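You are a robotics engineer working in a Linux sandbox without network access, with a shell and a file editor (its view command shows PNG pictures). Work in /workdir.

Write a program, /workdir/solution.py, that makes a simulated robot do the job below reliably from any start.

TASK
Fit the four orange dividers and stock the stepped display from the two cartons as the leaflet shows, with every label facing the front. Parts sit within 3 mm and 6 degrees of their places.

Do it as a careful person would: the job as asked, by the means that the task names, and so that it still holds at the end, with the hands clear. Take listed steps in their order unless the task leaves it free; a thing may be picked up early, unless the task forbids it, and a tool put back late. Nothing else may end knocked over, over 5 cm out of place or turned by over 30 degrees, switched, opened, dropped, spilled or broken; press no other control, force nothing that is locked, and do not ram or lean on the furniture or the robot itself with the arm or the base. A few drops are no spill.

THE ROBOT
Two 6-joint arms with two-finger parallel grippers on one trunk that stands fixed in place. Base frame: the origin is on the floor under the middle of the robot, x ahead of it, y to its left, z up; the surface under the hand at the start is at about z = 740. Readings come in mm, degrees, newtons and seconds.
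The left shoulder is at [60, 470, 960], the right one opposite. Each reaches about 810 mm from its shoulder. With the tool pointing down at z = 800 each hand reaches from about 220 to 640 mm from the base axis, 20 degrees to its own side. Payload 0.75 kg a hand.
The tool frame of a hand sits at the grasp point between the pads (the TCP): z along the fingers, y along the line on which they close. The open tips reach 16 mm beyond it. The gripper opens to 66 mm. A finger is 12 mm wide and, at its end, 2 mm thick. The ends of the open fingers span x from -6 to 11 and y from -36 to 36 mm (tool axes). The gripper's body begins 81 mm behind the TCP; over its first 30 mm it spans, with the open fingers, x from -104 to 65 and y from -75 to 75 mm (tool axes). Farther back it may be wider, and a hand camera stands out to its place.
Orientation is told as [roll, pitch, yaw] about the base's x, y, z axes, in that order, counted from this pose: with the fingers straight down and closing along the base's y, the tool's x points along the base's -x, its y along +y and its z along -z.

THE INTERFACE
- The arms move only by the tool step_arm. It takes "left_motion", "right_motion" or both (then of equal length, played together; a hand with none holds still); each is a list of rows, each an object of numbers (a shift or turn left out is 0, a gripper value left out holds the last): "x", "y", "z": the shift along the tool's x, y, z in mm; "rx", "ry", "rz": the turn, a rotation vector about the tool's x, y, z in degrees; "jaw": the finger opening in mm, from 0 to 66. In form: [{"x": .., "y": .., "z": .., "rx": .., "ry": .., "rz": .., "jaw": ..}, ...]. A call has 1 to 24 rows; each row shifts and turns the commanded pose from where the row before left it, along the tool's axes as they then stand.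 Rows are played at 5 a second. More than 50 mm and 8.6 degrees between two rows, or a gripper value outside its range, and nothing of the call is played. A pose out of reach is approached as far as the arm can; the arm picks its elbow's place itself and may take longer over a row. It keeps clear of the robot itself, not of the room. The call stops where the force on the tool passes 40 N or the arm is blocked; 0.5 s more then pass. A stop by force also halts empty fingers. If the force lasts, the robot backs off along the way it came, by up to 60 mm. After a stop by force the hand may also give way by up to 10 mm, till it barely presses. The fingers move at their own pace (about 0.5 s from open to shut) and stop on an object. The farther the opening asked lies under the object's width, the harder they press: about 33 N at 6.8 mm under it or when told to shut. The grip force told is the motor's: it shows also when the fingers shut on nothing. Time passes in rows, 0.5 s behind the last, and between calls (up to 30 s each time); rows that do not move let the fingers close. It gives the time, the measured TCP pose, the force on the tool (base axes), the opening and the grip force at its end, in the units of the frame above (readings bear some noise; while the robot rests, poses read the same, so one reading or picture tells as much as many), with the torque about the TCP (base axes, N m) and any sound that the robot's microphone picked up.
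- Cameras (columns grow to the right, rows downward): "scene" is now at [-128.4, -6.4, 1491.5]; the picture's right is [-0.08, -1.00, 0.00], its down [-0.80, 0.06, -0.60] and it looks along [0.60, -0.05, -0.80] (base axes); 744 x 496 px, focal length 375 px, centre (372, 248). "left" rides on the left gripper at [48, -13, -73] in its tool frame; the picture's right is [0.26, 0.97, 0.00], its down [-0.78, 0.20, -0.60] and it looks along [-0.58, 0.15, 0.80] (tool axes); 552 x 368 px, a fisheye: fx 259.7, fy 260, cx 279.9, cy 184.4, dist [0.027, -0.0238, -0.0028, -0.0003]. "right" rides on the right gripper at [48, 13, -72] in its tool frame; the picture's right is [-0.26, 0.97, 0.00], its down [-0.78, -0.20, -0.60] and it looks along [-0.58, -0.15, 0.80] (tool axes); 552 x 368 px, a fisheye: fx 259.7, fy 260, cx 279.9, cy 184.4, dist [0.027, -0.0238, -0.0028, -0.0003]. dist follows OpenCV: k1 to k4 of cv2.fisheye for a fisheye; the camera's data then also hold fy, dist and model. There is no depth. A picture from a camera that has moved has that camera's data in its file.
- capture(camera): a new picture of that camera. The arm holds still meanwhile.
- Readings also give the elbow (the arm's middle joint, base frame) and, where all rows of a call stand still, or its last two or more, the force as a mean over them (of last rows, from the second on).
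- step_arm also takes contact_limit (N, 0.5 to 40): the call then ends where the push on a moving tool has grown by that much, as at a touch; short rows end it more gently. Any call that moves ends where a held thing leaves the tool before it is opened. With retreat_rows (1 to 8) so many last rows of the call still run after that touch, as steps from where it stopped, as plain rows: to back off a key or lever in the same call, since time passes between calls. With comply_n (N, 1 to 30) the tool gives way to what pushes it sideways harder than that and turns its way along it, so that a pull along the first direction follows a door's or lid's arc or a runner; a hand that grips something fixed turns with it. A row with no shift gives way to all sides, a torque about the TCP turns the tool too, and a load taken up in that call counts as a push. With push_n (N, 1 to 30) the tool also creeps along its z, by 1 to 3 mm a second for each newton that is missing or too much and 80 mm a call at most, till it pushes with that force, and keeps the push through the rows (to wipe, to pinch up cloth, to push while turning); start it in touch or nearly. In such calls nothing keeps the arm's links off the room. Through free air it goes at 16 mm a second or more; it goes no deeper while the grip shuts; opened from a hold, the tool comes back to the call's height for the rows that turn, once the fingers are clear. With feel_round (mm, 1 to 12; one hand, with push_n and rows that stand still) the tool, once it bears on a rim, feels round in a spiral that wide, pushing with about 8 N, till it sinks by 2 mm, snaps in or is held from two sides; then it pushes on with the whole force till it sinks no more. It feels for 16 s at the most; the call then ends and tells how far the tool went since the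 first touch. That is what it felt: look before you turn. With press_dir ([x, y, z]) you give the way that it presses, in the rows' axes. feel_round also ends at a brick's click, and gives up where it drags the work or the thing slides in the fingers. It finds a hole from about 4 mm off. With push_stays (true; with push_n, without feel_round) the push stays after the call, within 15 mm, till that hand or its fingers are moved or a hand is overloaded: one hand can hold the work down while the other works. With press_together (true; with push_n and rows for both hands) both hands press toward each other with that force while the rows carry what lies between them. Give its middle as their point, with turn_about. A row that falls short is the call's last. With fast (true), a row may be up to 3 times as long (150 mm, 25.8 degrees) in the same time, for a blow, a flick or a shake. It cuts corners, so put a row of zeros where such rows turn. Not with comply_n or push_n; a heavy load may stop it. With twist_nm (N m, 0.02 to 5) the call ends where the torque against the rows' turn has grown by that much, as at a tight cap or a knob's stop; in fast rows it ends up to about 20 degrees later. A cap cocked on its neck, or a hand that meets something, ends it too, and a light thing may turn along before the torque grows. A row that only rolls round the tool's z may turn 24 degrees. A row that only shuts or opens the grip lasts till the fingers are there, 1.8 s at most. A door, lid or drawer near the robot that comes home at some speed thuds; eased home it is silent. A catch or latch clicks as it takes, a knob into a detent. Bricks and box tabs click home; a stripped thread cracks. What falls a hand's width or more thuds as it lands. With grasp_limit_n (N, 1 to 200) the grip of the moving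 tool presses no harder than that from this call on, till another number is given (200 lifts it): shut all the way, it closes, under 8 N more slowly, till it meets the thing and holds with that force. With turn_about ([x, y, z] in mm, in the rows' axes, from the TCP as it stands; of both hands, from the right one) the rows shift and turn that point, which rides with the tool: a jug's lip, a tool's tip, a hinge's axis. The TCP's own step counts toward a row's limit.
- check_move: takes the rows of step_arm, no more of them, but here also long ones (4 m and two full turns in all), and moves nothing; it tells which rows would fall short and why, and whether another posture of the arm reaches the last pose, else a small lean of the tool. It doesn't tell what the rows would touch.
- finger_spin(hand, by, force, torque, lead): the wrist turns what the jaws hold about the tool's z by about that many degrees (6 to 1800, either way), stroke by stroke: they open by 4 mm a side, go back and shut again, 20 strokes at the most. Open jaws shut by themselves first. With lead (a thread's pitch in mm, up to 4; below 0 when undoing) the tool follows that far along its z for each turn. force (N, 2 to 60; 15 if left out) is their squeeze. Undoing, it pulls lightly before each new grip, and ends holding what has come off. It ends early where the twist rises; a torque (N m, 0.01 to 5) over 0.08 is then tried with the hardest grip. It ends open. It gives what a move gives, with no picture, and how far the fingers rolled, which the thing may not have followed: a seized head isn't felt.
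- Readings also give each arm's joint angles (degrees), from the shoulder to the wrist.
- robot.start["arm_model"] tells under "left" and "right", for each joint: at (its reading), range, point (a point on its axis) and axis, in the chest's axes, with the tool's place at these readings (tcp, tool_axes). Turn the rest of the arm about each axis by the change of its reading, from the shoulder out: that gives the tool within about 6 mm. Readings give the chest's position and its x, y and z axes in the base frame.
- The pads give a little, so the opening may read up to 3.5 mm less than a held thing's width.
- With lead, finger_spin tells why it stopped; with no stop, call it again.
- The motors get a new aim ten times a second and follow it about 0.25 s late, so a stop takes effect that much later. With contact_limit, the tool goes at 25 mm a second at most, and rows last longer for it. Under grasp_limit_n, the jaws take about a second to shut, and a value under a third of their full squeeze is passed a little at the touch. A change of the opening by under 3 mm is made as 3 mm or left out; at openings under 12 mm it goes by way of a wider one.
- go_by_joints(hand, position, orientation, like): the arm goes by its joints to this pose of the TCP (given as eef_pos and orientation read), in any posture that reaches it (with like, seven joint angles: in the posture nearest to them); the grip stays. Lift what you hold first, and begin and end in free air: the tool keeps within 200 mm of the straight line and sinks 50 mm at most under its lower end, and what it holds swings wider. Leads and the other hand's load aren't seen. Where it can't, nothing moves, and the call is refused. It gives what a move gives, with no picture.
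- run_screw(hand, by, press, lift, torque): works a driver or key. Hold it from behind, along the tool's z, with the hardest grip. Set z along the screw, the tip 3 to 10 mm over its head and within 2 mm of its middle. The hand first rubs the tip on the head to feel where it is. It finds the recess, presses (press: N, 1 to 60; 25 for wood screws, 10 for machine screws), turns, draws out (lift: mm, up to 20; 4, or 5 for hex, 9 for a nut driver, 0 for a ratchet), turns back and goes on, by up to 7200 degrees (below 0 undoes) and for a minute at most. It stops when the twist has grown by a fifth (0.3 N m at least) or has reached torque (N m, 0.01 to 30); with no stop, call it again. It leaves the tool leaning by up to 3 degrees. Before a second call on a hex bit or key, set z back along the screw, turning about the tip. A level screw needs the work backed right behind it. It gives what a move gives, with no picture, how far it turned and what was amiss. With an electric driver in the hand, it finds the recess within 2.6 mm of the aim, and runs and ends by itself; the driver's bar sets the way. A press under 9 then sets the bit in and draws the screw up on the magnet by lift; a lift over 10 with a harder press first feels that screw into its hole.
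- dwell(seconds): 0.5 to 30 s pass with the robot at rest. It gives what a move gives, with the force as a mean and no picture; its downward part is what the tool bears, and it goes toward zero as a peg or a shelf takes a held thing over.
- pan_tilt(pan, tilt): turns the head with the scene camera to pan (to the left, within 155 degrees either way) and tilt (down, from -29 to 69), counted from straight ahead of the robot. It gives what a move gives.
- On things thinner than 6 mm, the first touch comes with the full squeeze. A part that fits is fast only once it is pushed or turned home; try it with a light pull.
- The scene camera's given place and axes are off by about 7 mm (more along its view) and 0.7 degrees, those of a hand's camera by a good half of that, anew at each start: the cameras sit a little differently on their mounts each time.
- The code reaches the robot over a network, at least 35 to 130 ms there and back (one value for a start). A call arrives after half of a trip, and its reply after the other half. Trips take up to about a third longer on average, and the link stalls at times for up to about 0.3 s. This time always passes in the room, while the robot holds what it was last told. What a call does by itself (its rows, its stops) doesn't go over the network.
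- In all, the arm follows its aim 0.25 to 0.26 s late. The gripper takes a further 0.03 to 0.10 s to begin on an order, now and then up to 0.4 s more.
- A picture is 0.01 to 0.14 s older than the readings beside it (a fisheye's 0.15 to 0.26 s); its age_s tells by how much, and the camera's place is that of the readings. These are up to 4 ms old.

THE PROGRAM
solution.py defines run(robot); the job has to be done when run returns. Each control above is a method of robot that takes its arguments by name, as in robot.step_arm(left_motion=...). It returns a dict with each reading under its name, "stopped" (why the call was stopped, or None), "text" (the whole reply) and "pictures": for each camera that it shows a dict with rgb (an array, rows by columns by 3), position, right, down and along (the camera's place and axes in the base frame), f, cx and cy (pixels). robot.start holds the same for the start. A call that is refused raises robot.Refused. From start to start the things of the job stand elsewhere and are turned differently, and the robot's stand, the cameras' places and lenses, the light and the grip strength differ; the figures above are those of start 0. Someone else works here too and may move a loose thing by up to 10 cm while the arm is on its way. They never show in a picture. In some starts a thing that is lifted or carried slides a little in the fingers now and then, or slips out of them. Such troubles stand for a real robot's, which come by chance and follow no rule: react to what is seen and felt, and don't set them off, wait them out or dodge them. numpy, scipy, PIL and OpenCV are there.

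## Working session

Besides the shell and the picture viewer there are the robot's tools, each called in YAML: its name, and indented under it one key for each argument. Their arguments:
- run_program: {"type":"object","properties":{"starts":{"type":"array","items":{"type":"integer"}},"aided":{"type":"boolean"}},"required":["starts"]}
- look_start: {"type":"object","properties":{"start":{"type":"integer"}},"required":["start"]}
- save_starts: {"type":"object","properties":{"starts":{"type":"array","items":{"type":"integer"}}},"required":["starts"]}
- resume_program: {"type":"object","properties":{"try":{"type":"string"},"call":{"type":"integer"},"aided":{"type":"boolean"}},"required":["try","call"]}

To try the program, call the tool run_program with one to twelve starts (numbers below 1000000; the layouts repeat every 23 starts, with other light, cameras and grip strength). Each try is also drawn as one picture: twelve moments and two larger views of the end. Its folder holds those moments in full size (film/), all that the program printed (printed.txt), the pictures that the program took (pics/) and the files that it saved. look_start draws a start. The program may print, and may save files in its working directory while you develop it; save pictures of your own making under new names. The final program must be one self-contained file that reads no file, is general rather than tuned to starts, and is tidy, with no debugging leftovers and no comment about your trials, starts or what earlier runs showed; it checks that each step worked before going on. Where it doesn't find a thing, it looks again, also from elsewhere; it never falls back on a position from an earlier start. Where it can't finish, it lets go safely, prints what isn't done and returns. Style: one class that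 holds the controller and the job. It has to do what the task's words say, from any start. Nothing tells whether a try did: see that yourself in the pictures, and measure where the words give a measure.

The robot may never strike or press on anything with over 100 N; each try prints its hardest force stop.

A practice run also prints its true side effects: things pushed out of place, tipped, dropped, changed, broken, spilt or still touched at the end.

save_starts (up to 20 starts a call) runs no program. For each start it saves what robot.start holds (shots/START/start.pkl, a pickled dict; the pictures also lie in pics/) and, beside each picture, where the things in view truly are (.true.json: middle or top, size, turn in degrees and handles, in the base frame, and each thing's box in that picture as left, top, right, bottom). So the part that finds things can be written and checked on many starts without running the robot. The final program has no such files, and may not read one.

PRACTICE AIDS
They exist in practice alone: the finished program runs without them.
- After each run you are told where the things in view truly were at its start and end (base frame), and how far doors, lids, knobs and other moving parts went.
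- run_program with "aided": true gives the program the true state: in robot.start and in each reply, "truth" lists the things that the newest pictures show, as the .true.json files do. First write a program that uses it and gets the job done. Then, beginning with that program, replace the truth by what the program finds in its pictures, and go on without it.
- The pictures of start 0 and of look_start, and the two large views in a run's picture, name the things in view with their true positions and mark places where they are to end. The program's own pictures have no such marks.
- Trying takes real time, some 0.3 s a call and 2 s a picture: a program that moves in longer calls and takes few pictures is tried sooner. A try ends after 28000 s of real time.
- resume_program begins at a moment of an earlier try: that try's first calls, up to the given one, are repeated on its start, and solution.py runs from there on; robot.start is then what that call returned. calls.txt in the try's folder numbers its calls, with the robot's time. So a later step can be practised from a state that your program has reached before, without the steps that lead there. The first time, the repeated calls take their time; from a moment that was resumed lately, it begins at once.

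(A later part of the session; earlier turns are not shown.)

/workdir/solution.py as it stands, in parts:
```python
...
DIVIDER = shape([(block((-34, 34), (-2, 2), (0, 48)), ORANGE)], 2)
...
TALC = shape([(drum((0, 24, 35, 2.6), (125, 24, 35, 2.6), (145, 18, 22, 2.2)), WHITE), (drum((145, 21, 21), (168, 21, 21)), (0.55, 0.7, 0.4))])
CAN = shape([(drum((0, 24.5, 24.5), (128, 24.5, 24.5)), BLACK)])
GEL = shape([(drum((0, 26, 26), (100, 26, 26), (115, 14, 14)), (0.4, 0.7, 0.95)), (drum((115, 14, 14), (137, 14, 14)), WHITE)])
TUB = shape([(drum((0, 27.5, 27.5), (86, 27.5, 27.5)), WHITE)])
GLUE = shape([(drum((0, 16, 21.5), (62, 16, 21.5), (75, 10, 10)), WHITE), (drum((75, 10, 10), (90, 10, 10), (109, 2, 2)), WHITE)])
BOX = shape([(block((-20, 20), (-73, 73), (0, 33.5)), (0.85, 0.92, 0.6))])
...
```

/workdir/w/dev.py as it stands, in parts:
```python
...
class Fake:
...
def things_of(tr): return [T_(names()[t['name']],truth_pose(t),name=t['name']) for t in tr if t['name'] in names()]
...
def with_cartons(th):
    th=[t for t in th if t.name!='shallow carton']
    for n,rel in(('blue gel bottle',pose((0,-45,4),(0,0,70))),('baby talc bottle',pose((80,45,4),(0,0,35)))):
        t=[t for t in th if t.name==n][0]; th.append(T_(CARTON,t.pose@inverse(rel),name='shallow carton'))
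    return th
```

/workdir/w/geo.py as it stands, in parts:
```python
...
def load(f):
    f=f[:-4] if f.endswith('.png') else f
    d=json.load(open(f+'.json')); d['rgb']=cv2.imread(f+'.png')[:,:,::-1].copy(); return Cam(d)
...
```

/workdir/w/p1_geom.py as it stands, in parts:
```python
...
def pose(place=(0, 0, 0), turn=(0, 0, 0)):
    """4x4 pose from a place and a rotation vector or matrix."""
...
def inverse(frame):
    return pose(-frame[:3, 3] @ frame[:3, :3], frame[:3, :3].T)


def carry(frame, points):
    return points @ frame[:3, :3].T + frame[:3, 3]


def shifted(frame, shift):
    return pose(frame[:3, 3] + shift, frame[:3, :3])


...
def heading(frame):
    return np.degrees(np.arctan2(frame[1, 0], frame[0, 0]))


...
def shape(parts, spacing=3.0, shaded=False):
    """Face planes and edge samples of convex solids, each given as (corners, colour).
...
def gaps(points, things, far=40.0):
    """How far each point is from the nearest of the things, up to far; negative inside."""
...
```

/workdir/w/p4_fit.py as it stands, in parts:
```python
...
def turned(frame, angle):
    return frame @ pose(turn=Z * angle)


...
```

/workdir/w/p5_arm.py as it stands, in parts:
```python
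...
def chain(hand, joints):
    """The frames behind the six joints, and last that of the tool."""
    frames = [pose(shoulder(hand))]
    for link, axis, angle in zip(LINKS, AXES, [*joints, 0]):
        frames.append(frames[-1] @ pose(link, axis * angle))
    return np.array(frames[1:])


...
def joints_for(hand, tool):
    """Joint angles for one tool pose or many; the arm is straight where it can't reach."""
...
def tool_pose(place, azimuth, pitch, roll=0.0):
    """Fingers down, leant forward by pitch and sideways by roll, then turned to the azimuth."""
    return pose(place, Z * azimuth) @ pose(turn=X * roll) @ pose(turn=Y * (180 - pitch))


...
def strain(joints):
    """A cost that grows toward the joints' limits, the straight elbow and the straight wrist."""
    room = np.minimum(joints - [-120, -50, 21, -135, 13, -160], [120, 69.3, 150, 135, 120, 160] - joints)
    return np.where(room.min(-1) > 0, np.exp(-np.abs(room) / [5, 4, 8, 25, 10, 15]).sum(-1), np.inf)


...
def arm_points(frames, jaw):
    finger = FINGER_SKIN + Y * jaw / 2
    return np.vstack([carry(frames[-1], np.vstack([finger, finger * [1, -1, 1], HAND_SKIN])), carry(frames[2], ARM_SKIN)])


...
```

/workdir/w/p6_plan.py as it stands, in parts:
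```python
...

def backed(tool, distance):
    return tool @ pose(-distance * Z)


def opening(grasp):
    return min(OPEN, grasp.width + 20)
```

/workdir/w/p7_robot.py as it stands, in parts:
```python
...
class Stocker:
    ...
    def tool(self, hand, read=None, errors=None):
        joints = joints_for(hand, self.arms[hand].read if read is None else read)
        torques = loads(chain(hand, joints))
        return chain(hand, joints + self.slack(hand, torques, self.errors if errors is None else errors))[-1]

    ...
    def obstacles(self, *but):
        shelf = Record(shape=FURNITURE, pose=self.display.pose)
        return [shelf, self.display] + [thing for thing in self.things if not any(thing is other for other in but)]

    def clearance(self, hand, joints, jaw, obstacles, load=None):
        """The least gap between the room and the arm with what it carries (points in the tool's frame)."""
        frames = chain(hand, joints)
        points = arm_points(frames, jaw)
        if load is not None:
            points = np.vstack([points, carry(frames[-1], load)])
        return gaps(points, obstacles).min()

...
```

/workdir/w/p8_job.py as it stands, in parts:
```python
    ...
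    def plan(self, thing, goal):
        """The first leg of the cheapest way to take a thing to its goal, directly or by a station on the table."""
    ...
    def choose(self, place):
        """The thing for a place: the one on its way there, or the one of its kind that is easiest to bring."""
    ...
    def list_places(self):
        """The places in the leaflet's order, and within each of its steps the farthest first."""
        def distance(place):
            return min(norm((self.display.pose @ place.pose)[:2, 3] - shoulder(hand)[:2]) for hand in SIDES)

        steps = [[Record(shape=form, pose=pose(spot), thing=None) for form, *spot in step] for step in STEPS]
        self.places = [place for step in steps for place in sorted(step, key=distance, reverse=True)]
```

```bash
cd /workdir/w; export OMP_NUM_THREADS=1 OPENBLAS_NUM_THREADS=1
sed -i 's/^def backed(tool, distance):/def backed(tool, distance):/' p6_plan.py
cat > dry.py <<'E'
from dev import *
LAY=pickle.load(open('lay.pkl','rb'))
PACK={'left':[(TALC,80,45,35),(TALC,80,-50,-50),(BOX,-10,0,0),(BOX,-85,0,0)],'right':[(CAN,85,45,60),(CAN,85,-45,-45),(GEL,0,-45,70),(TUB,0,45,-65),(TUB,-85,-45,40),(GLUE,-85,45,-55)]}
def world(n):
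    st=pickle.load(open(f'../shots/{n}/start.pkl','rb')); s=Stocker(Fake(st)); s.display.pose=pose((*LAY[n][0][:2,3],740)); tr={}
    for f in glob.glob(f'../shots/{n}/pics/*.true.json'):
        for t in json.load(open(f))['things']: tr[t['name'],tuple(t['centre'])]=t
    s.things=things_of(tr.values())
    for t in s.things:
        t.known=True
        if t.shape is DIVIDER and t.pose[0,0]<0: t.pose=turned(t.pose,180)
    try: s.things=with_cartons(s.things)
    except IndexError: pass
    return s
if __name__=='__main__':
  for n in eval(sys.argv[1]):
    s=world(n); s.list_places(); out=[]; t0=time.time()
    for p in s.places:
        try: t=s.choose(p)
        except Trouble as e: out.append(p.shape.name[:3].upper()+'-FAIL'); continue
        for k in range(3):
            leg=s.plan(t,s.display.pose@p.pose); g=leg.grasp.tool; T=leg.target@g
            out.append('%s:%s%d/%d%s(%.1f)'%(p.shape.name[:3],leg.hand[0],np.degrees(np.arccos(-g[2,2])).round(),g[2,3] if t.shape is not DIVIDER else g[0,3],'' if leg.last else '>',leg.cost)); t.pose=leg.target
            if leg.last: break
    print(n,s.display.pose[:2,3].round(),len(s.things),' '.join(out),'%.0fs'%(time.time()-t0),flush=True)
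E
(timeout 560 python3 dry.py "range(0,23,2)" > o.txt 2>&1 & timeout 560 python3 dry.py "range(1,23,2)" > o1.txt 2>&1; wait); cat o.txt o1.txt | sort -n
```

```text
0 [513.   2.] 17 div:l66/-30(3.2) div:r45/0(2.4) div:l45/-18(3.6) div:r24/0(2.5) can:r24/104>(3.1) can:r53/104(1.5) tal:l45/156(0.7) can:r24/104>(2.5) can:r45/104(0.7) tal:l35/156(0.3) gel:r35/78(0.5) TOO-FAIL TOO-FAIL tub:r35/78(0.6) tub:r24/78(0.3) glu:r24/84(0.2) 5s
1 [513.  -0.] 17 div:l66/-30(3.3) div:r45/0(2.3) div:l45/0(2.3) DIV-FAIL CAN-FAIL tal:l53/156(1.2) CAN-FAIL tal:l35/156(0.3) gel:r45/128(0.9) TOO-FAIL TOO-FAIL tub:r35/78(0.5) tub:r24/78(0.2) glu:r24/84(0.1) 4s
2 [566. -53.] 17 DIV-FAIL div:r45/0(2.5) div:r45/-30(5.5) div:r24/0(2.2) tal:l72/156(3.5) can:r24/104>(3.6) can:r60/104(2.0) tal:l53/156(1.0) can:r45/104(1.0) gel:r35/78(0.5) TOO-FAIL TOO-FAIL tub:r35/78(0.5) tub:r24/78(0.3) glu:r24/84(0.2) 4s
3 [509. -84.] 17 div:r53/-18(3.8) div:r24/0(2.7) div:r24/0(3.5) div:r0/0(2.4) tal:l60/156(1.8) tal:l45/156(0.6) can:r24/104>(2.1) can:r35/104(0.5) can:r24/104>(2.0) can:r24/104(0.3) gel:r24/128(0.3) TOO-FAIL TOO-FAIL tub:r24/78(0.2) tub:r12/78(0.3) glu:r24/84(0.2) 5s
4 [514. -48.] 17 DIV-FAIL div:r45/0(2.4) div:r45/0(2.7) div:r24/0(2.4) tal:l53/156(1.2) can:r24/104>(2.4) can:r45/104(0.8) tal:l72/156(4.7) can:r24/104>(2.1) can:r35/104(0.4) gel:r24/128(0.4) TOO-FAIL TOO-FAIL tub:r24/78(0.3) tub:r12/78(0.4) glu:r24/84(0.2) 6s
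5 [513.  -2.] 17 div:l66/-30(3.5) div:r45/0(2.3) div:l45/0(2.7) div:r24/0(2.4) can:r24/104>(3.3) can:r53/104(1.4) tal:l45/156(0.8) can:r35/104>(4.4) can:r45/104(0.8) tal:l35/156(0.3) gel:r45/128(1.1) TOO-FAIL TOO-FAIL tub:r35/78(0.5) tub:r24/78(0.2) glu:r24/84(0.1) 5s
6 [513.  -0.] 17 div:l66/-30(3.4) div:r45/0(2.3) div:l35/0(2.7) DIV-FAIL can:r24/104>(3.2) can:r53/104(1.4) tal:l45/156(0.8) can:r45/104(2.7) tal:l35/156(0.4) gel:r35/78(0.4) TOO-FAIL TOO-FAIL tub:r35/78(0.5) tub:r24/78(0.4) glu:r24/84(0.2) 4s
7 [514.  -1.] 17 div:l66/-30(3.4) div:r45/0(2.3) div:l53/-18(3.3) div:r24/0(2.2) can:r24/104>(3.0) can:r53/104(1.4) tal:l45/156(0.8) can:r24/104>(2.4) can:r45/104(0.7) tal:l53/156(1.7) gel:r35/78(0.5) TOO-FAIL TOO-FAIL tub:r35/78(0.5) tub:r24/78(0.2) glu:r24/84(0.2) 5s
8 [512.   1.] 17 div:l66/-30(3.3) div:r45/0(2.3) div:l45/0(2.5) div:r24/0(2.2) can:r24/104>(3.1) can:r53/104(1.4) tal:l45/156(0.8) can:r45/104(1.1) tal:l35/156(0.4) gel:r35/78(0.4) TOO-FAIL TOO-FAIL tub:r35/78(0.5) tub:r24/78(0.2) glu:r24/84(0.2) 4s
9 [513.   1.] 17 div:l66/-30(3.3) div:r45/0(2.2) div:l45/0(2.4) div:r24/0(2.4) can:r24/104>(3.0) can:r53/104(1.4) tal:l45/156(0.9) can:r24/104>(2.3) can:r45/104(0.7) TAL-FAIL gel:r35/78(0.5) TOO-FAIL too:l12/26(6.6) tub:r35/78(0.5) tub:r24/78(0.2) glu:r24/84(0.2) 4s
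10 [509.  -0.] 17 div:l66/-30(3.2) div:r45/0(2.3) div:l45/0(2.5) DIV-FAIL can:r24/104>(2.9) can:r53/104(1.3) tal:l45/156(0.7) can:r24/104>(2.3) can:r35/104(0.7) tal:l35/156(0.4) gel:r35/78(0.5) TOO-FAIL TOO-FAIL tub:r35/78(0.6) tub:r24/78(0.3) glu:r24/84(0.2) 4s
11 [514.  51.] 17 div:r66/-18(2.6) div:l53/-18(3.7) div:r24/0(2.4) DIV-FAIL can:r24/104>(3.0) can:r53/104(1.2) can:r24/104>(3.4) can:l45/104(1.0) gel:r35/128(0.8) tal:l35/156(0.5) tal:l24/156(0.2) TOO-FAIL TOO-FAIL tub:r24/78(0.3) tub:r24/78>(1.9) tub:l24/78(0.3) glu:r24/84(0.1) 5s
12 [511. -50.] 17 DIV-FAIL div:r35/0(2.3) div:r45/0(2.5) div:r24/0(2.3) tal:l53/156(1.2) can:r24/104>(2.4) can:r45/78(0.8) tal:l45/156(0.6) can:r24/104>(2.0) can:r35/104(0.4) gel:r24/128(0.4) TOO-FAIL TOO-FAIL tub:r24/78(0.2) tub:r24/78(0.2) glu:r24/84(0.2) 4s
13 [513.   0.] 17 div:l66/-30(3.3) div:r45/0(2.4) div:l45/0(2.4) DIV-FAIL can:r24/104>(3.1) can:r53/104(1.4) tal:l45/156(0.7) can:r24/104>(2.5) can:r45/104(0.7) tal:l45/156(0.7) gel:r35/128(0.6) TOO-FAIL TOO-FAIL tub:r35/78(0.5) tub:r24/78(0.2) glu:r24/84(0.1) 4s
14 [511.  -0.] 17 div:l60/-30(3.8) div:r35/-18(4.2) div:l45/0(2.9) DIV-FAIL can:r24/104>(3.4) can:r53/104(1.4) tal:l45/156(0.7) can:r35/104>(2.8) can:r45/104(0.8) tal:l35/156>(2.3) tal:l35/156(0.4) gel:r35/78(0.5) TOO-FAIL TOO-FAIL tub:r35/78(0.5) tub:r24/78(0.2) glu:r24/84(0.1) 3s
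15 [513.   2.] 17 div:l66/-30(3.3) div:r45/0(2.3) div:l45/0(2.7) div:r24/0(2.4) can:r24/104>(3.1) can:r53/104(1.5) tal:l45/156(0.8) can:r24/104>(2.4) can:r45/104(0.7) gel:r35/78(0.5) tal:l53/156(0.9) TOO-FAIL TOO-FAIL tub:r35/78(0.5) tub:r24/78(0.2) glu:r24/84(0.2) 4s
16 [514. 100.] 17 div:r66/-30(3.9) div:l45/0(2.3) div:r45/0(2.9) div:l24/0(3.8) can:r24/104>(3.0) can:l53/104(1.4) gel:r45/128(0.9) can:r24/104>(2.4) can:l45/104(0.7) tal:l35/156(0.4) tal:l45/156(0.7) TOO-FAIL TOO-FAIL tub:r35/78(0.7) glu:r24/84(0.2) tub:r24/78>(1.8) tub:l24/78(0.1) 3s
17 [514.   0.] 17 div:l66/-30(3.3) div:r45/0(2.4) div:l45/0(2.3) div:r24/0(2.2) can:r24/104>(3.1) can:r53/104(1.4) tal:l45/156(0.9) can:r24/104>(2.5) can:r45/104(0.7) tal:l35/156(0.3) gel:r35/128(0.6) TOO-FAIL TOO-FAIL tub:r35/78(0.5) tub:r24/78(0.2) glu:r24/84(0.1) 4s
18 [517.  64.] 17 div:r66/-18(2.7) div:l45/0(3.0) DIV-FAIL div:l24/0(2.5) can:r24/104>(2.9) can:r53/104(1.3) can:r24/104>(2.7) can:l45/104(1.0) gel:r35/78(0.6) tal:l35/156(0.4) tal:l24/156(0.2) TOO-FAIL TOO-FAIL tub:r35/78(0.5) tub:r24/78>(2.1) tub:l24/78(0.3) glu:r24/84(0.2) 3s
19 [512.  -0.] 17 div:l66/-30(3.3) div:r45/0(2.3) div:l45/0(2.3) div:r24/0(2.2) can:r24/104>(3.3) can:r53/104(1.6) tal:l45/156(0.8) can:r24/104>(2.6) can:r35/104(0.9) tal:l45/156(0.6) gel:r35/78(0.5) TOO-FAIL TOO-FAIL tub:r35/78(0.5) tub:r24/78(0.2) glu:r24/84(0.2) 4s
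20 [523. -93.] 17 div:r53/-18(4.6) div:r24/0(2.7) div:r24/-18(3.4) div:r0/0(2.5) tal:l66/156(2.4) tal:l45/156(0.8) can:r24/104>(2.3) can:r45/104(0.7) can:r24/104>(2.1) can:r35/104(0.4) gel:r24/128(0.4) TOO-FAIL TOO-FAIL tub:r24/78(0.2) tub:r12/78(0.3) glu:r24/84(0.2) 4s
21 [513.  53.] 17 div:r66/-18(2.5) div:l66/-18(2.4) div:r35/0(2.2) DIV-FAIL can:r24/104>(2.8) can:r53/104(1.2) can:r24/104>(2.6) can:l45/104(1.0) gel:r35/78(0.5) tal:l45/156(0.8) tal:l53/156(1.1) TOO-FAIL TOO-FAIL tub:r24/78(0.3) tub:r24/78>(1.9) tub:l24/78(0.2) glu:r24/84(0.2) 4s
22 [513.   0.] 17 div:l66/-30(3.3) div:r45/0(2.3) div:l45/0(2.4) DIV-FAIL can:r24/104>(3.0) can:r53/104(1.4) tal:l45/156(0.8) can:r24/104>(2.3) can:r45/104(0.7) tal:l53/156(1.0) gel:r35/78(0.5) TOO-FAIL TOO-FAIL tub:r35/78(0.5) tub:r24/78(0.2) glu:r24/84(0.2) 4s
```

```bash
cd /workdir/w; export OMP_NUM_THREADS=1 OPENBLAS_NUM_THREADS=1
cat > t.py <<'E'
from dry import *
s=world(0); s.list_places()
for p in s.places[:9]:
    t=[t for t in s.things if t.shape is p.shape and not hasattr(t,'done')][0]; t.done=1; t.pose=s.display.pose@p.pose
box=[t for t in s.things if t.shape is BOX]
for z in (0,34):
  G=s.display.pose@pose((49,124.2,10.9+z))
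  for off,zz,pit,roll in [(0,26,0,0),(0,26,0,8),(0,26,0,-8),(0,26,0,-13),(0,26,24,-13),(0,26,24,-18),(0,30,24,-13),(55,23,35,0),(55,26,35,0),(55,26,45,0),(55,26,53,0),(60,26,45,0),(50,26,45,-5),(40,26,45,-6),(40,26,53,-6)]:
    T=G@tool_pose((0,off,zz),-90,pit,roll); out=[]
    for jaw in (48,60):
      for P in (T,backed(T,25),backed(T,50),shifted(T,Z*21)):
        pts=arm_points(chain('left',joints_for('left',P)),jaw); g=[gaps(pts,[o]).min() for o in s.obstacles(box[0])]; k=np.argmin(g)
        out.append('%5.1f%s'%(g[k],getattr(s.obstacles(box[0])[k].shape,'name','DISP')[:3]))
    print(z,off,zz,pit,roll,'%.2f'%s.strain('left',T),*out)
for n,f in((1,CAN),(9,TALC)):
    s=world(n); print(n,[(t.shape.name if hasattr(t.shape,'name') else '',t.pose[:2,3].round(),round(heading(t.pose))) for t in s.things if t.shape not in (DIVIDER,)])
E
python3 t.py
```

```text
0 0 26 0 0 inf  -7.0tal  -6.2tal  -4.7tal  -6.4tal  -7.0tal  -6.2tal  -4.7tal  -6.4tal
0 0 26 0 8 0.28   1.8DIS   6.2tal  11.2tal   2.8tal  -2.6DIS   5.3DIS  11.2tal   1.7DIS
0 0 26 0 -8 inf  -2.8tal  -3.0tal  -1.4tal  -2.2tal  -2.8tal  -3.0tal  -1.4tal  -2.2tal
0 0 26 0 -13 inf   1.8tal   1.0tal   1.0tal   2.4tal   0.8DIS   1.0tal   1.0tal   2.4tal
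0 0 26 24 -13 inf -23.7tal -22.0tal -22.4tal -23.7tal -23.7tal -22.0tal -22.4tal -23.7tal
0 0 26 24 -18 inf -23.4tal -23.8tal -23.2tal -23.4tal -23.4tal -23.8tal -23.2tal -23.4tal
0 0 30 24 -13 inf -23.7tal -22.0tal -21.1tal -23.7tal -23.7tal -22.0tal -21.1tal -23.7tal
0 55 23 35 0 0.07  -4.7DIS  -4.5DIS   2.1DIS   0.1DIS  -4.4DIS  -4.5DIS  -1.6DIS  -3.6DIS
0 55 26 35 0 0.07  -4.7DIS  -4.3DIS   4.4DIS   2.1DIS  -4.4DIS  -4.3DIS   1.0DIS  -1.6DIS
0 55 26 45 0 0.11  -4.7DIS  -2.7DIS   1.9DIS  -1.7DIS  -4.7DIS  -4.7DIS  -0.8DIS  -3.0DIS
0 55 26 53 0 0.16  -4.7DIS  -2.7DIS   3.9DIS  -3.3DIS  -4.5DIS  -4.6DIS   0.2DIS  -3.9DIS
0 60 26 45 0 0.11  -4.7DIS  -1.4DIS   3.9DIS  -2.9DIS  -4.7DIS  -4.3DIS   0.2DIS  -3.0DIS
0 50 26 45 -5 0.11  -4.3DIS  -4.4DIS  -1.4DIS  -4.1DIS  -4.3DIS  -4.5DIS  -3.8DIS  -4.1DIS
0 40 26 45 -6 0.11  -4.7DIS  -4.5DIS  -3.2DIS  -2.6DIS  -4.7DIS  -4.3DIS  -3.8DIS  -3.5DIS
0 40 26 53 -6 0.16  -4.7DIS  -4.4DIS  -3.7DIS  -4.7DIS  -5.9DIS  -4.7DIS  -4.7DIS  -4.7DIS
34 0 26 0 0 inf  -5.7tal  -0.8tal   4.5tal  -3.1tal  -5.7tal  -0.8tal   4.5tal  -3.1tal
34 0 26 0 8 0.21   2.8tal  13.4tal  16.2tal   8.6tal   2.8tal  13.4tal  16.2tal   8.6tal
34 0 26 0 -8 inf  -1.5tal   1.5tal   2.8tal   2.2tal  -1.5tal   1.5tal   2.8tal   2.2tal
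34 0 26 0 -13 inf   3.0tal   4.4tal   5.9tal   4.4tal   3.0tal   4.4tal   5.9tal   4.4tal
34 0 26 24 -13 inf -23.7tal -22.0tal -15.8tal -23.7tal -23.7tal -22.0tal -15.8tal -23.7tal
34 0 26 24 -18 inf -23.6tal -23.7tal -20.5tal -23.5tal -23.6tal -23.7tal -20.5tal -23.5tal
34 0 30 24 -13 inf -23.7tal -22.0tal -11.9tal -23.7tal -23.7tal -22.0tal -11.9tal -23.7tal
34 55 23 35 0 0.05   5.6DIS  11.7DIS  18.0DIS   6.7tal   1.8DIS  11.7DIS  18.0DIS   6.7tal
34 55 26 35 0 0.05   6.6DIS  13.4DIS  21.0DIS   6.7tal   2.9DIS  12.7tal  21.0DIS   6.7tal
34 55 26 45 0 0.08   6.6DIS  10.3DIS  16.6DIS  16.6DIS   2.9DIS  10.3DIS  16.6DIS  11.3tal
34 55 26 53 0 0.12   3.2DIS   7.4DIS  14.2DIS  17.5DIS   2.9DIS   7.4DIS  12.7DIS  14.7tal
34 60 26 45 0 0.08   4.7DIS   8.4DIS  16.6DIS  16.6DIS   2.9DIS   8.4DIS  16.6DIS  13.3tal
34 50 26 45 -5 0.08   4.9DIS  10.0DIS  14.4DIS  10.5tal   1.5DIS   9.5DIS  13.8DIS   4.7tal
34 40 26 45 -6 0.08   3.3tal  10.6tal  17.4DIS   3.3tal   1.7DIS   5.1tal  15.7tal   1.8tal
34 40 26 53 -6 0.11   0.1DIS   9.1DIS  13.6DIS   9.5tal  -0.2DIS   8.5DIS  13.0DIS   3.7tal
1 [('talc', array([596., 422.]), 27), ('talc', array([583., 328.]), -58), ('can', array([ 769., -332.]), 69), ('can', array([ 783., -421.]), -36), ('gel', array([ 699., -435.]), 79), ('toothpaste', array([500., 390.]), -4), ('toothpaste', array([426., 400.]), -13), ('tub', array([ 685., -346.]), -56), ('tub', array([ 615., -449.]), 49), ('glue', array([ 601., -360.]), -46), ('', array([431.,  53.]), 8), ('', array([ 692., -391.]), 9), ('', array([511., 389.]), -8)]
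9 [('talc', array([784., 430.]), 33), ('talc', array([780., 335.]), -52), ('can', array([ 617., -372.]), 44), ('can', array([ 593., -459.]), -61), ('gel', array([ 511., -436.]), 54), ('toothpaste', array([692., 388.]), 2), ('toothpaste', array([617., 390.]), -7), ('tub', array([ 535., -349.]), -81), ('tub', array([ 429., -413.]), 24), ('glue', array([ 454., -326.]), -71), ('', array([442., -29.]), -6), ('', array([ 523., -393.]), -16), ('', array([702., 388.]), -2)]
```

```bash
cd /workdir/w; export OMP_NUM_THREADS=1 OPENBLAS_NUM_THREADS=1
cat > t.py <<'E'
from dry import *
s=world(0); s.list_places()
for p in s.places[:9]:
    t=[t for t in s.things if t.shape is p.shape and not hasattr(t,'done')][0]; t.done=1; t.pose=s.display.pose@p.pose
box=[t for t in s.things if t.shape is BOX]
for z in (0,34):
  G=s.display.pose@pose((49,124.2,10.9+z))
  for off,zz,pit,roll in [(0,26,0,8),(0,30,0,8),(0,30,0,11),(0,30,0,14),(0,30,12,14),(0,30,-12,14),(0,32,0,18)]:
    T=G@tool_pose((0,off,zz),-90,pit,roll); out=[]
    for jaw in (48,56):
      for P in (T,):
        pts=arm_points(chain('left',joints_for('left',P)),jaw)
        for obs in ([s.display],s.obstacles(box[0])[2:]):
            g=gaps(pts,obs); k=g.argmin(); out.append('%5.1f %s'%(g[k],carry(inverse(P),pts[k]).round()))
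    print(z,off,zz,pit,roll,'%.2f'%s.strain('left',T),*out)
for n,f,h in((1,CAN,'right'),(9,TALC,'left')):
    s=world(n)
    for t in s.things:
        if t.shape is f:
            for g in f.grasps:
                c=s.strain(h,t.pose@g.tool)
                if c<9:
                    T=t.pose@g.tool; o=s.obstacles(t)
                    gp=[[s.clearance(h,joints_for(h,P),opening(g),[x]) for x in o] for P in (T,backed(T,25),backed(T,50))]; gp=np.min(gp,0)
                    print(n,t.pose[:2,3],'az %d pitch %d z %d'%(np.degrees(np.arctan2(T[1,2],T[0,2])),np.degrees(np.arccos(-T[2,2])),g.tool[2,3]),'%.1f %.1f %.1f'%(c,s.strain(h,backed(T,50)),s.strain(h,shifted(T,Z*21))),'%.1f'%gp.min(),getattr(o[gp.argmin()].shape,'name','x'))
E
python3 t.py | awk 'NR<15 || $(NF-1)>-6'
```

```text
0 0 26 0 8 0.28   1.8 [  8.  40. -14.]   2.8 [ 23.  75. -80.]  -2.0 [ 12.  43. -13.]   2.8 [ 23.  75. -80.]
0 0 30 0 8 0.27   1.9 [  8.  40. -14.]   2.8 [ 23.  75. -80.]  -0.6 [ 5. 41. -9.]   2.8 [ 23.  75. -80.]
0 0 30 0 11 0.14   3.0 [ 12.  39. -13.]   7.4 [ 23.  75. -80.]   0.1 [ 5. 41. -9.]   7.4 [ 23.  75. -80.]
0 0 30 0 14 0.09   4.5 [ 12.  39. -13.]  12.3 [ 23.  75. -80.]   1.1 [11. 41. -8.]  12.3 [ 23.  75. -80.]
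0 0 30 12 14 0.06   3.4 [ 12.  39. -13.]   9.1 [ 23.  75. -80.]   0.5 [11. 41. -8.]   9.1 [ 23.  75. -80.]
0 0 30 -12 14 0.91   5.2 [ 5. 37. -9.]   9.4 [-20.  75. -80.]   1.7 [11. 41. -8.]   9.4 [-20.  75. -80.]
0 0 32 0 18 0.06   6.2 [11. 37. -8.]  18.9 [ 23.  75. -80.]   2.9 [10. 39. -2.]  18.9 [ 23.  75. -80.]
34 0 26 0 8 0.21   8.2 [ 8. 30.  8.]   2.8 [ 23.  75. -80.]   5.6 [ 7. 32. 14.]   2.8 [ 23.  75. -80.]
34 0 30 0 8 0.21   9.3 [-3. 29. 11.]   2.8 [ 23.  75. -80.]   6.8 [-6. 30. 16.]   2.8 [ 23.  75. -80.]
34 0 30 0 11 0.11   9.1 [ 7. 28. 14.]   7.4 [ 23.  75. -80.]   6.3 [-6. 30. 16.]   7.4 [ 23.  75. -80.]
34 0 30 0 14 0.06   9.6 [ 1. 26. 18.]  12.3 [ 23.  75. -80.]   6.4 [ 1. 30. 18.]  12.3 [ 23.  75. -80.]
34 0 30 12 14 0.04   8.7 [ 7. 28. 14.]   9.1 [ 23.  75. -80.]   6.5 [ 6. 29. 18.]   9.1 [ 23.  75. -80.]
34 0 30 -12 14 0.70   9.4 [-6. 26. 16.]   9.4 [-20.  75. -80.]   6.2 [-5. 30. 17.]   9.4 [-20.  75. -80.]
34 0 32 0 18 0.04   9.5 [ 1. 26. 18.]  19.2 [ 23.  75. -80.]  10.4 [ 1. 29. 18.]  19.2 [ 23.  75. -80.]
1 [ 769. -332.] az -11 pitch 65 z 104 0.5 0.5 0.5 -5.5 tub
1 [ 769. -332.] az -11 pitch 72 z 104 0.7 0.7 0.6 -5.3 tub
1 [ 769. -332.] az 0 pitch 60 z 104 1.0 1.0 0.9 -3.8 tub
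1 [ 769. -332.] az 0 pitch 65 z 104 1.2 1.3 1.1 -5.5 tub
1 [ 769. -332.] az 0 pitch 72 z 104 1.6 inf 1.5 -5.3 tub
1 [ 769. -332.] az 8 pitch 45 z 104 0.3 0.3 0.3 -3.4 x
1 [ 769. -332.] az 9 pitch 52 z 104 0.8 inf 0.6 -1.5 x
1 [ 769. -332.] az 19 pitch 45 z 104 0.3 0.2 0.3 0.2 x
1 [ 769. -332.] az 18 pitch 52 z 104 0.6 0.9 0.5 2.3 gel
1 [ 769. -332.] az 28 pitch 45 z 104 0.4 0.1 0.4 1.0 can
1 [ 769. -332.] az 28 pitch 52 z 104 0.4 0.3 0.3 1.0 can
1 [ 769. -332.] az 28 pitch 60 z 104 0.6 0.6 0.5 -3.8 tub
1 [ 769. -332.] az 29 pitch 72 z 104 0.9 1.0 0.8 -5.4 gel
1 [ 769. -332.] az 39 pitch 52 z 104 0.4 0.2 0.3 -5.5 can
1 [ 769. -332.] az -21 pitch 60 z 78 0.8 0.2 0.5 -5.1 tub
1 [ 769. -332.] az -21 pitch 65 z 78 0.8 0.3 0.5 -5.2 tub
1 [ 769. -332.] az -11 pitch 52 z 78 0.5 0.3 0.4 -5.1 tub
1 [ 769. -332.] az -1 pitch 45 z 78 0.5 0.3 0.3 -5.4 tub
1 [ 769. -332.] az 0 pitch 52 z 78 0.7 0.8 0.5 -5.1 tub
1 [ 769. -332.] az 8 pitch 45 z 78 0.4 0.4 0.3 -5.4 tub
1 [ 769. -332.] az 9 pitch 52 z 78 1.1 inf 0.8 -5.1 tub
1 [ 769. -332.] az 19 pitch 45 z 78 0.4 0.3 0.3 -5.4 tub
1 [ 769. -332.] az 28 pitch 45 z 78 0.6 0.2 0.4 -5.4 tub
1 [ 783. -421.] az -16 pitch 45 z 104 0.6 0.1 0.5 -2.2 gel
9 [784. 430.] az -36 pitch 52 z 156 1.2 0.1 inf 35.5 talc
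9 [784. 430.] az -36 pitch 60 z 156 0.4 0.1 0.4 35.2 talc
9 [784. 430.] az -36 pitch 65 z 156 0.3 0.2 0.3 35.1 talc
9 [784. 430.] az -36 pitch 72 z 156 0.4 0.2 0.3 35.0 talc
9 [784. 430.] az -26 pitch 52 z 156 0.2 0.1 0.2 33.7 talc
9 [784. 430.] az -26 pitch 60 z 156 0.3 0.2 0.2 33.5 talc
9 [784. 430.] az -26 pitch 65 z 156 0.3 0.3 0.3 33.6 talc
9 [784. 430.] az -26 pitch 72 z 156 0.4 0.5 0.4 33.8 talc
9 [784. 430.] az -16 pitch 45 z 156 0.4 0.1 0.4 29.2 talc
9 [784. 430.] az -17 pitch 52 z 156 0.3 0.3 0.2 31.4 talc
9 [784. 430.] az -16 pitch 60 z 156 0.6 0.6 0.5 32.3 talc
9 [784. 430.] az -17 pitch 65 z 156 0.8 0.9 0.8 32.5 talc
9 [784. 430.] az -17 pitch 72 z 156 1.0 1.2 1.0 32.8 talc
9 [784. 430.] az -6 pitch 45 z 156 0.3 0.1 0.3 25.2 talc
9 [784. 430.] az -7 pitch 52 z 156 0.4 0.6 0.3 26.4 talc
9 [784. 430.] az 3 pitch 45 z 156 0.3 0.1 0.3 18.9 talc
9 [784. 430.] az 3 pitch 52 z 156 0.4 0.5 0.3 20.1 talc
9 [784. 430.] az 13 pitch 45 z 156 0.4 0.1 0.6 11.6 talc
9 [784. 430.] az 13 pitch 52 z 156 0.2 0.3 0.2 12.1 talc
9 [784. 430.] az 13 pitch 60 z 156 0.5 0.5 0.4 12.5 talc
9 [784. 430.] az 13 pitch 65 z 156 0.7 0.7 0.6 12.8 talc
9 [784. 430.] az 13 pitch 72 z 156 0.8 0.9 0.8 12.8 talc
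9 [784. 430.] az 23 pitch 52 z 156 0.3 0.1 0.3 5.5 talc
9 [784. 430.] az 22 pitch 60 z 156 0.2 0.2 0.2 5.6 talc
9 [784. 430.] az 23 pitch 65 z 156 0.3 0.3 0.3 5.6 talc
9 [784. 430.] az 23 pitch 72 z 156 0.4 0.4 0.3 5.5 talc
9 [784. 430.] az 33 pitch 60 z 156 0.6 0.1 0.6 -2.7 talc
9 [784. 430.] az 33 pitch 65 z 156 0.4 0.2 0.3 -2.7 talc
9 [784. 430.] az 33 pitch 72 z 156 0.4 0.2 0.3 -2.5 talc
9 [780. 335.] az -42 pitch 60 z 156 0.5 0.1 0.5 -5.3 talc
9 [780. 335.] az -32 pitch 60 z 156 0.3 0.3 0.3 -5.5 x
9 [780. 335.] az -1 pitch 72 z 156 1.8 inf inf -5.4 x
9 [780. 335.] az 7 pitch 60 z 156 0.4 0.4 0.3 -5.8 x
9 [780. 335.] az 7 pitch 66 z 156 0.5 0.5 0.4 -5.4 x
9 [780. 335.] az 7 pitch 72 z 156 0.6 0.7 0.6 -4.8 x
9 [780. 335.] az 17 pitch 60 z 156 0.3 0.2 0.3 -5.8 x
9 [780. 335.] az 17 pitch 66 z 156 0.3 0.2 0.3 -5.4 x
9 [780. 335.] az 17 pitch 72 z 156 0.4 0.3 0.3 -4.8 x
9 [780. 335.] az 28 pitch 72 z 156 1.1 0.2 0.9 -4.2 x
```

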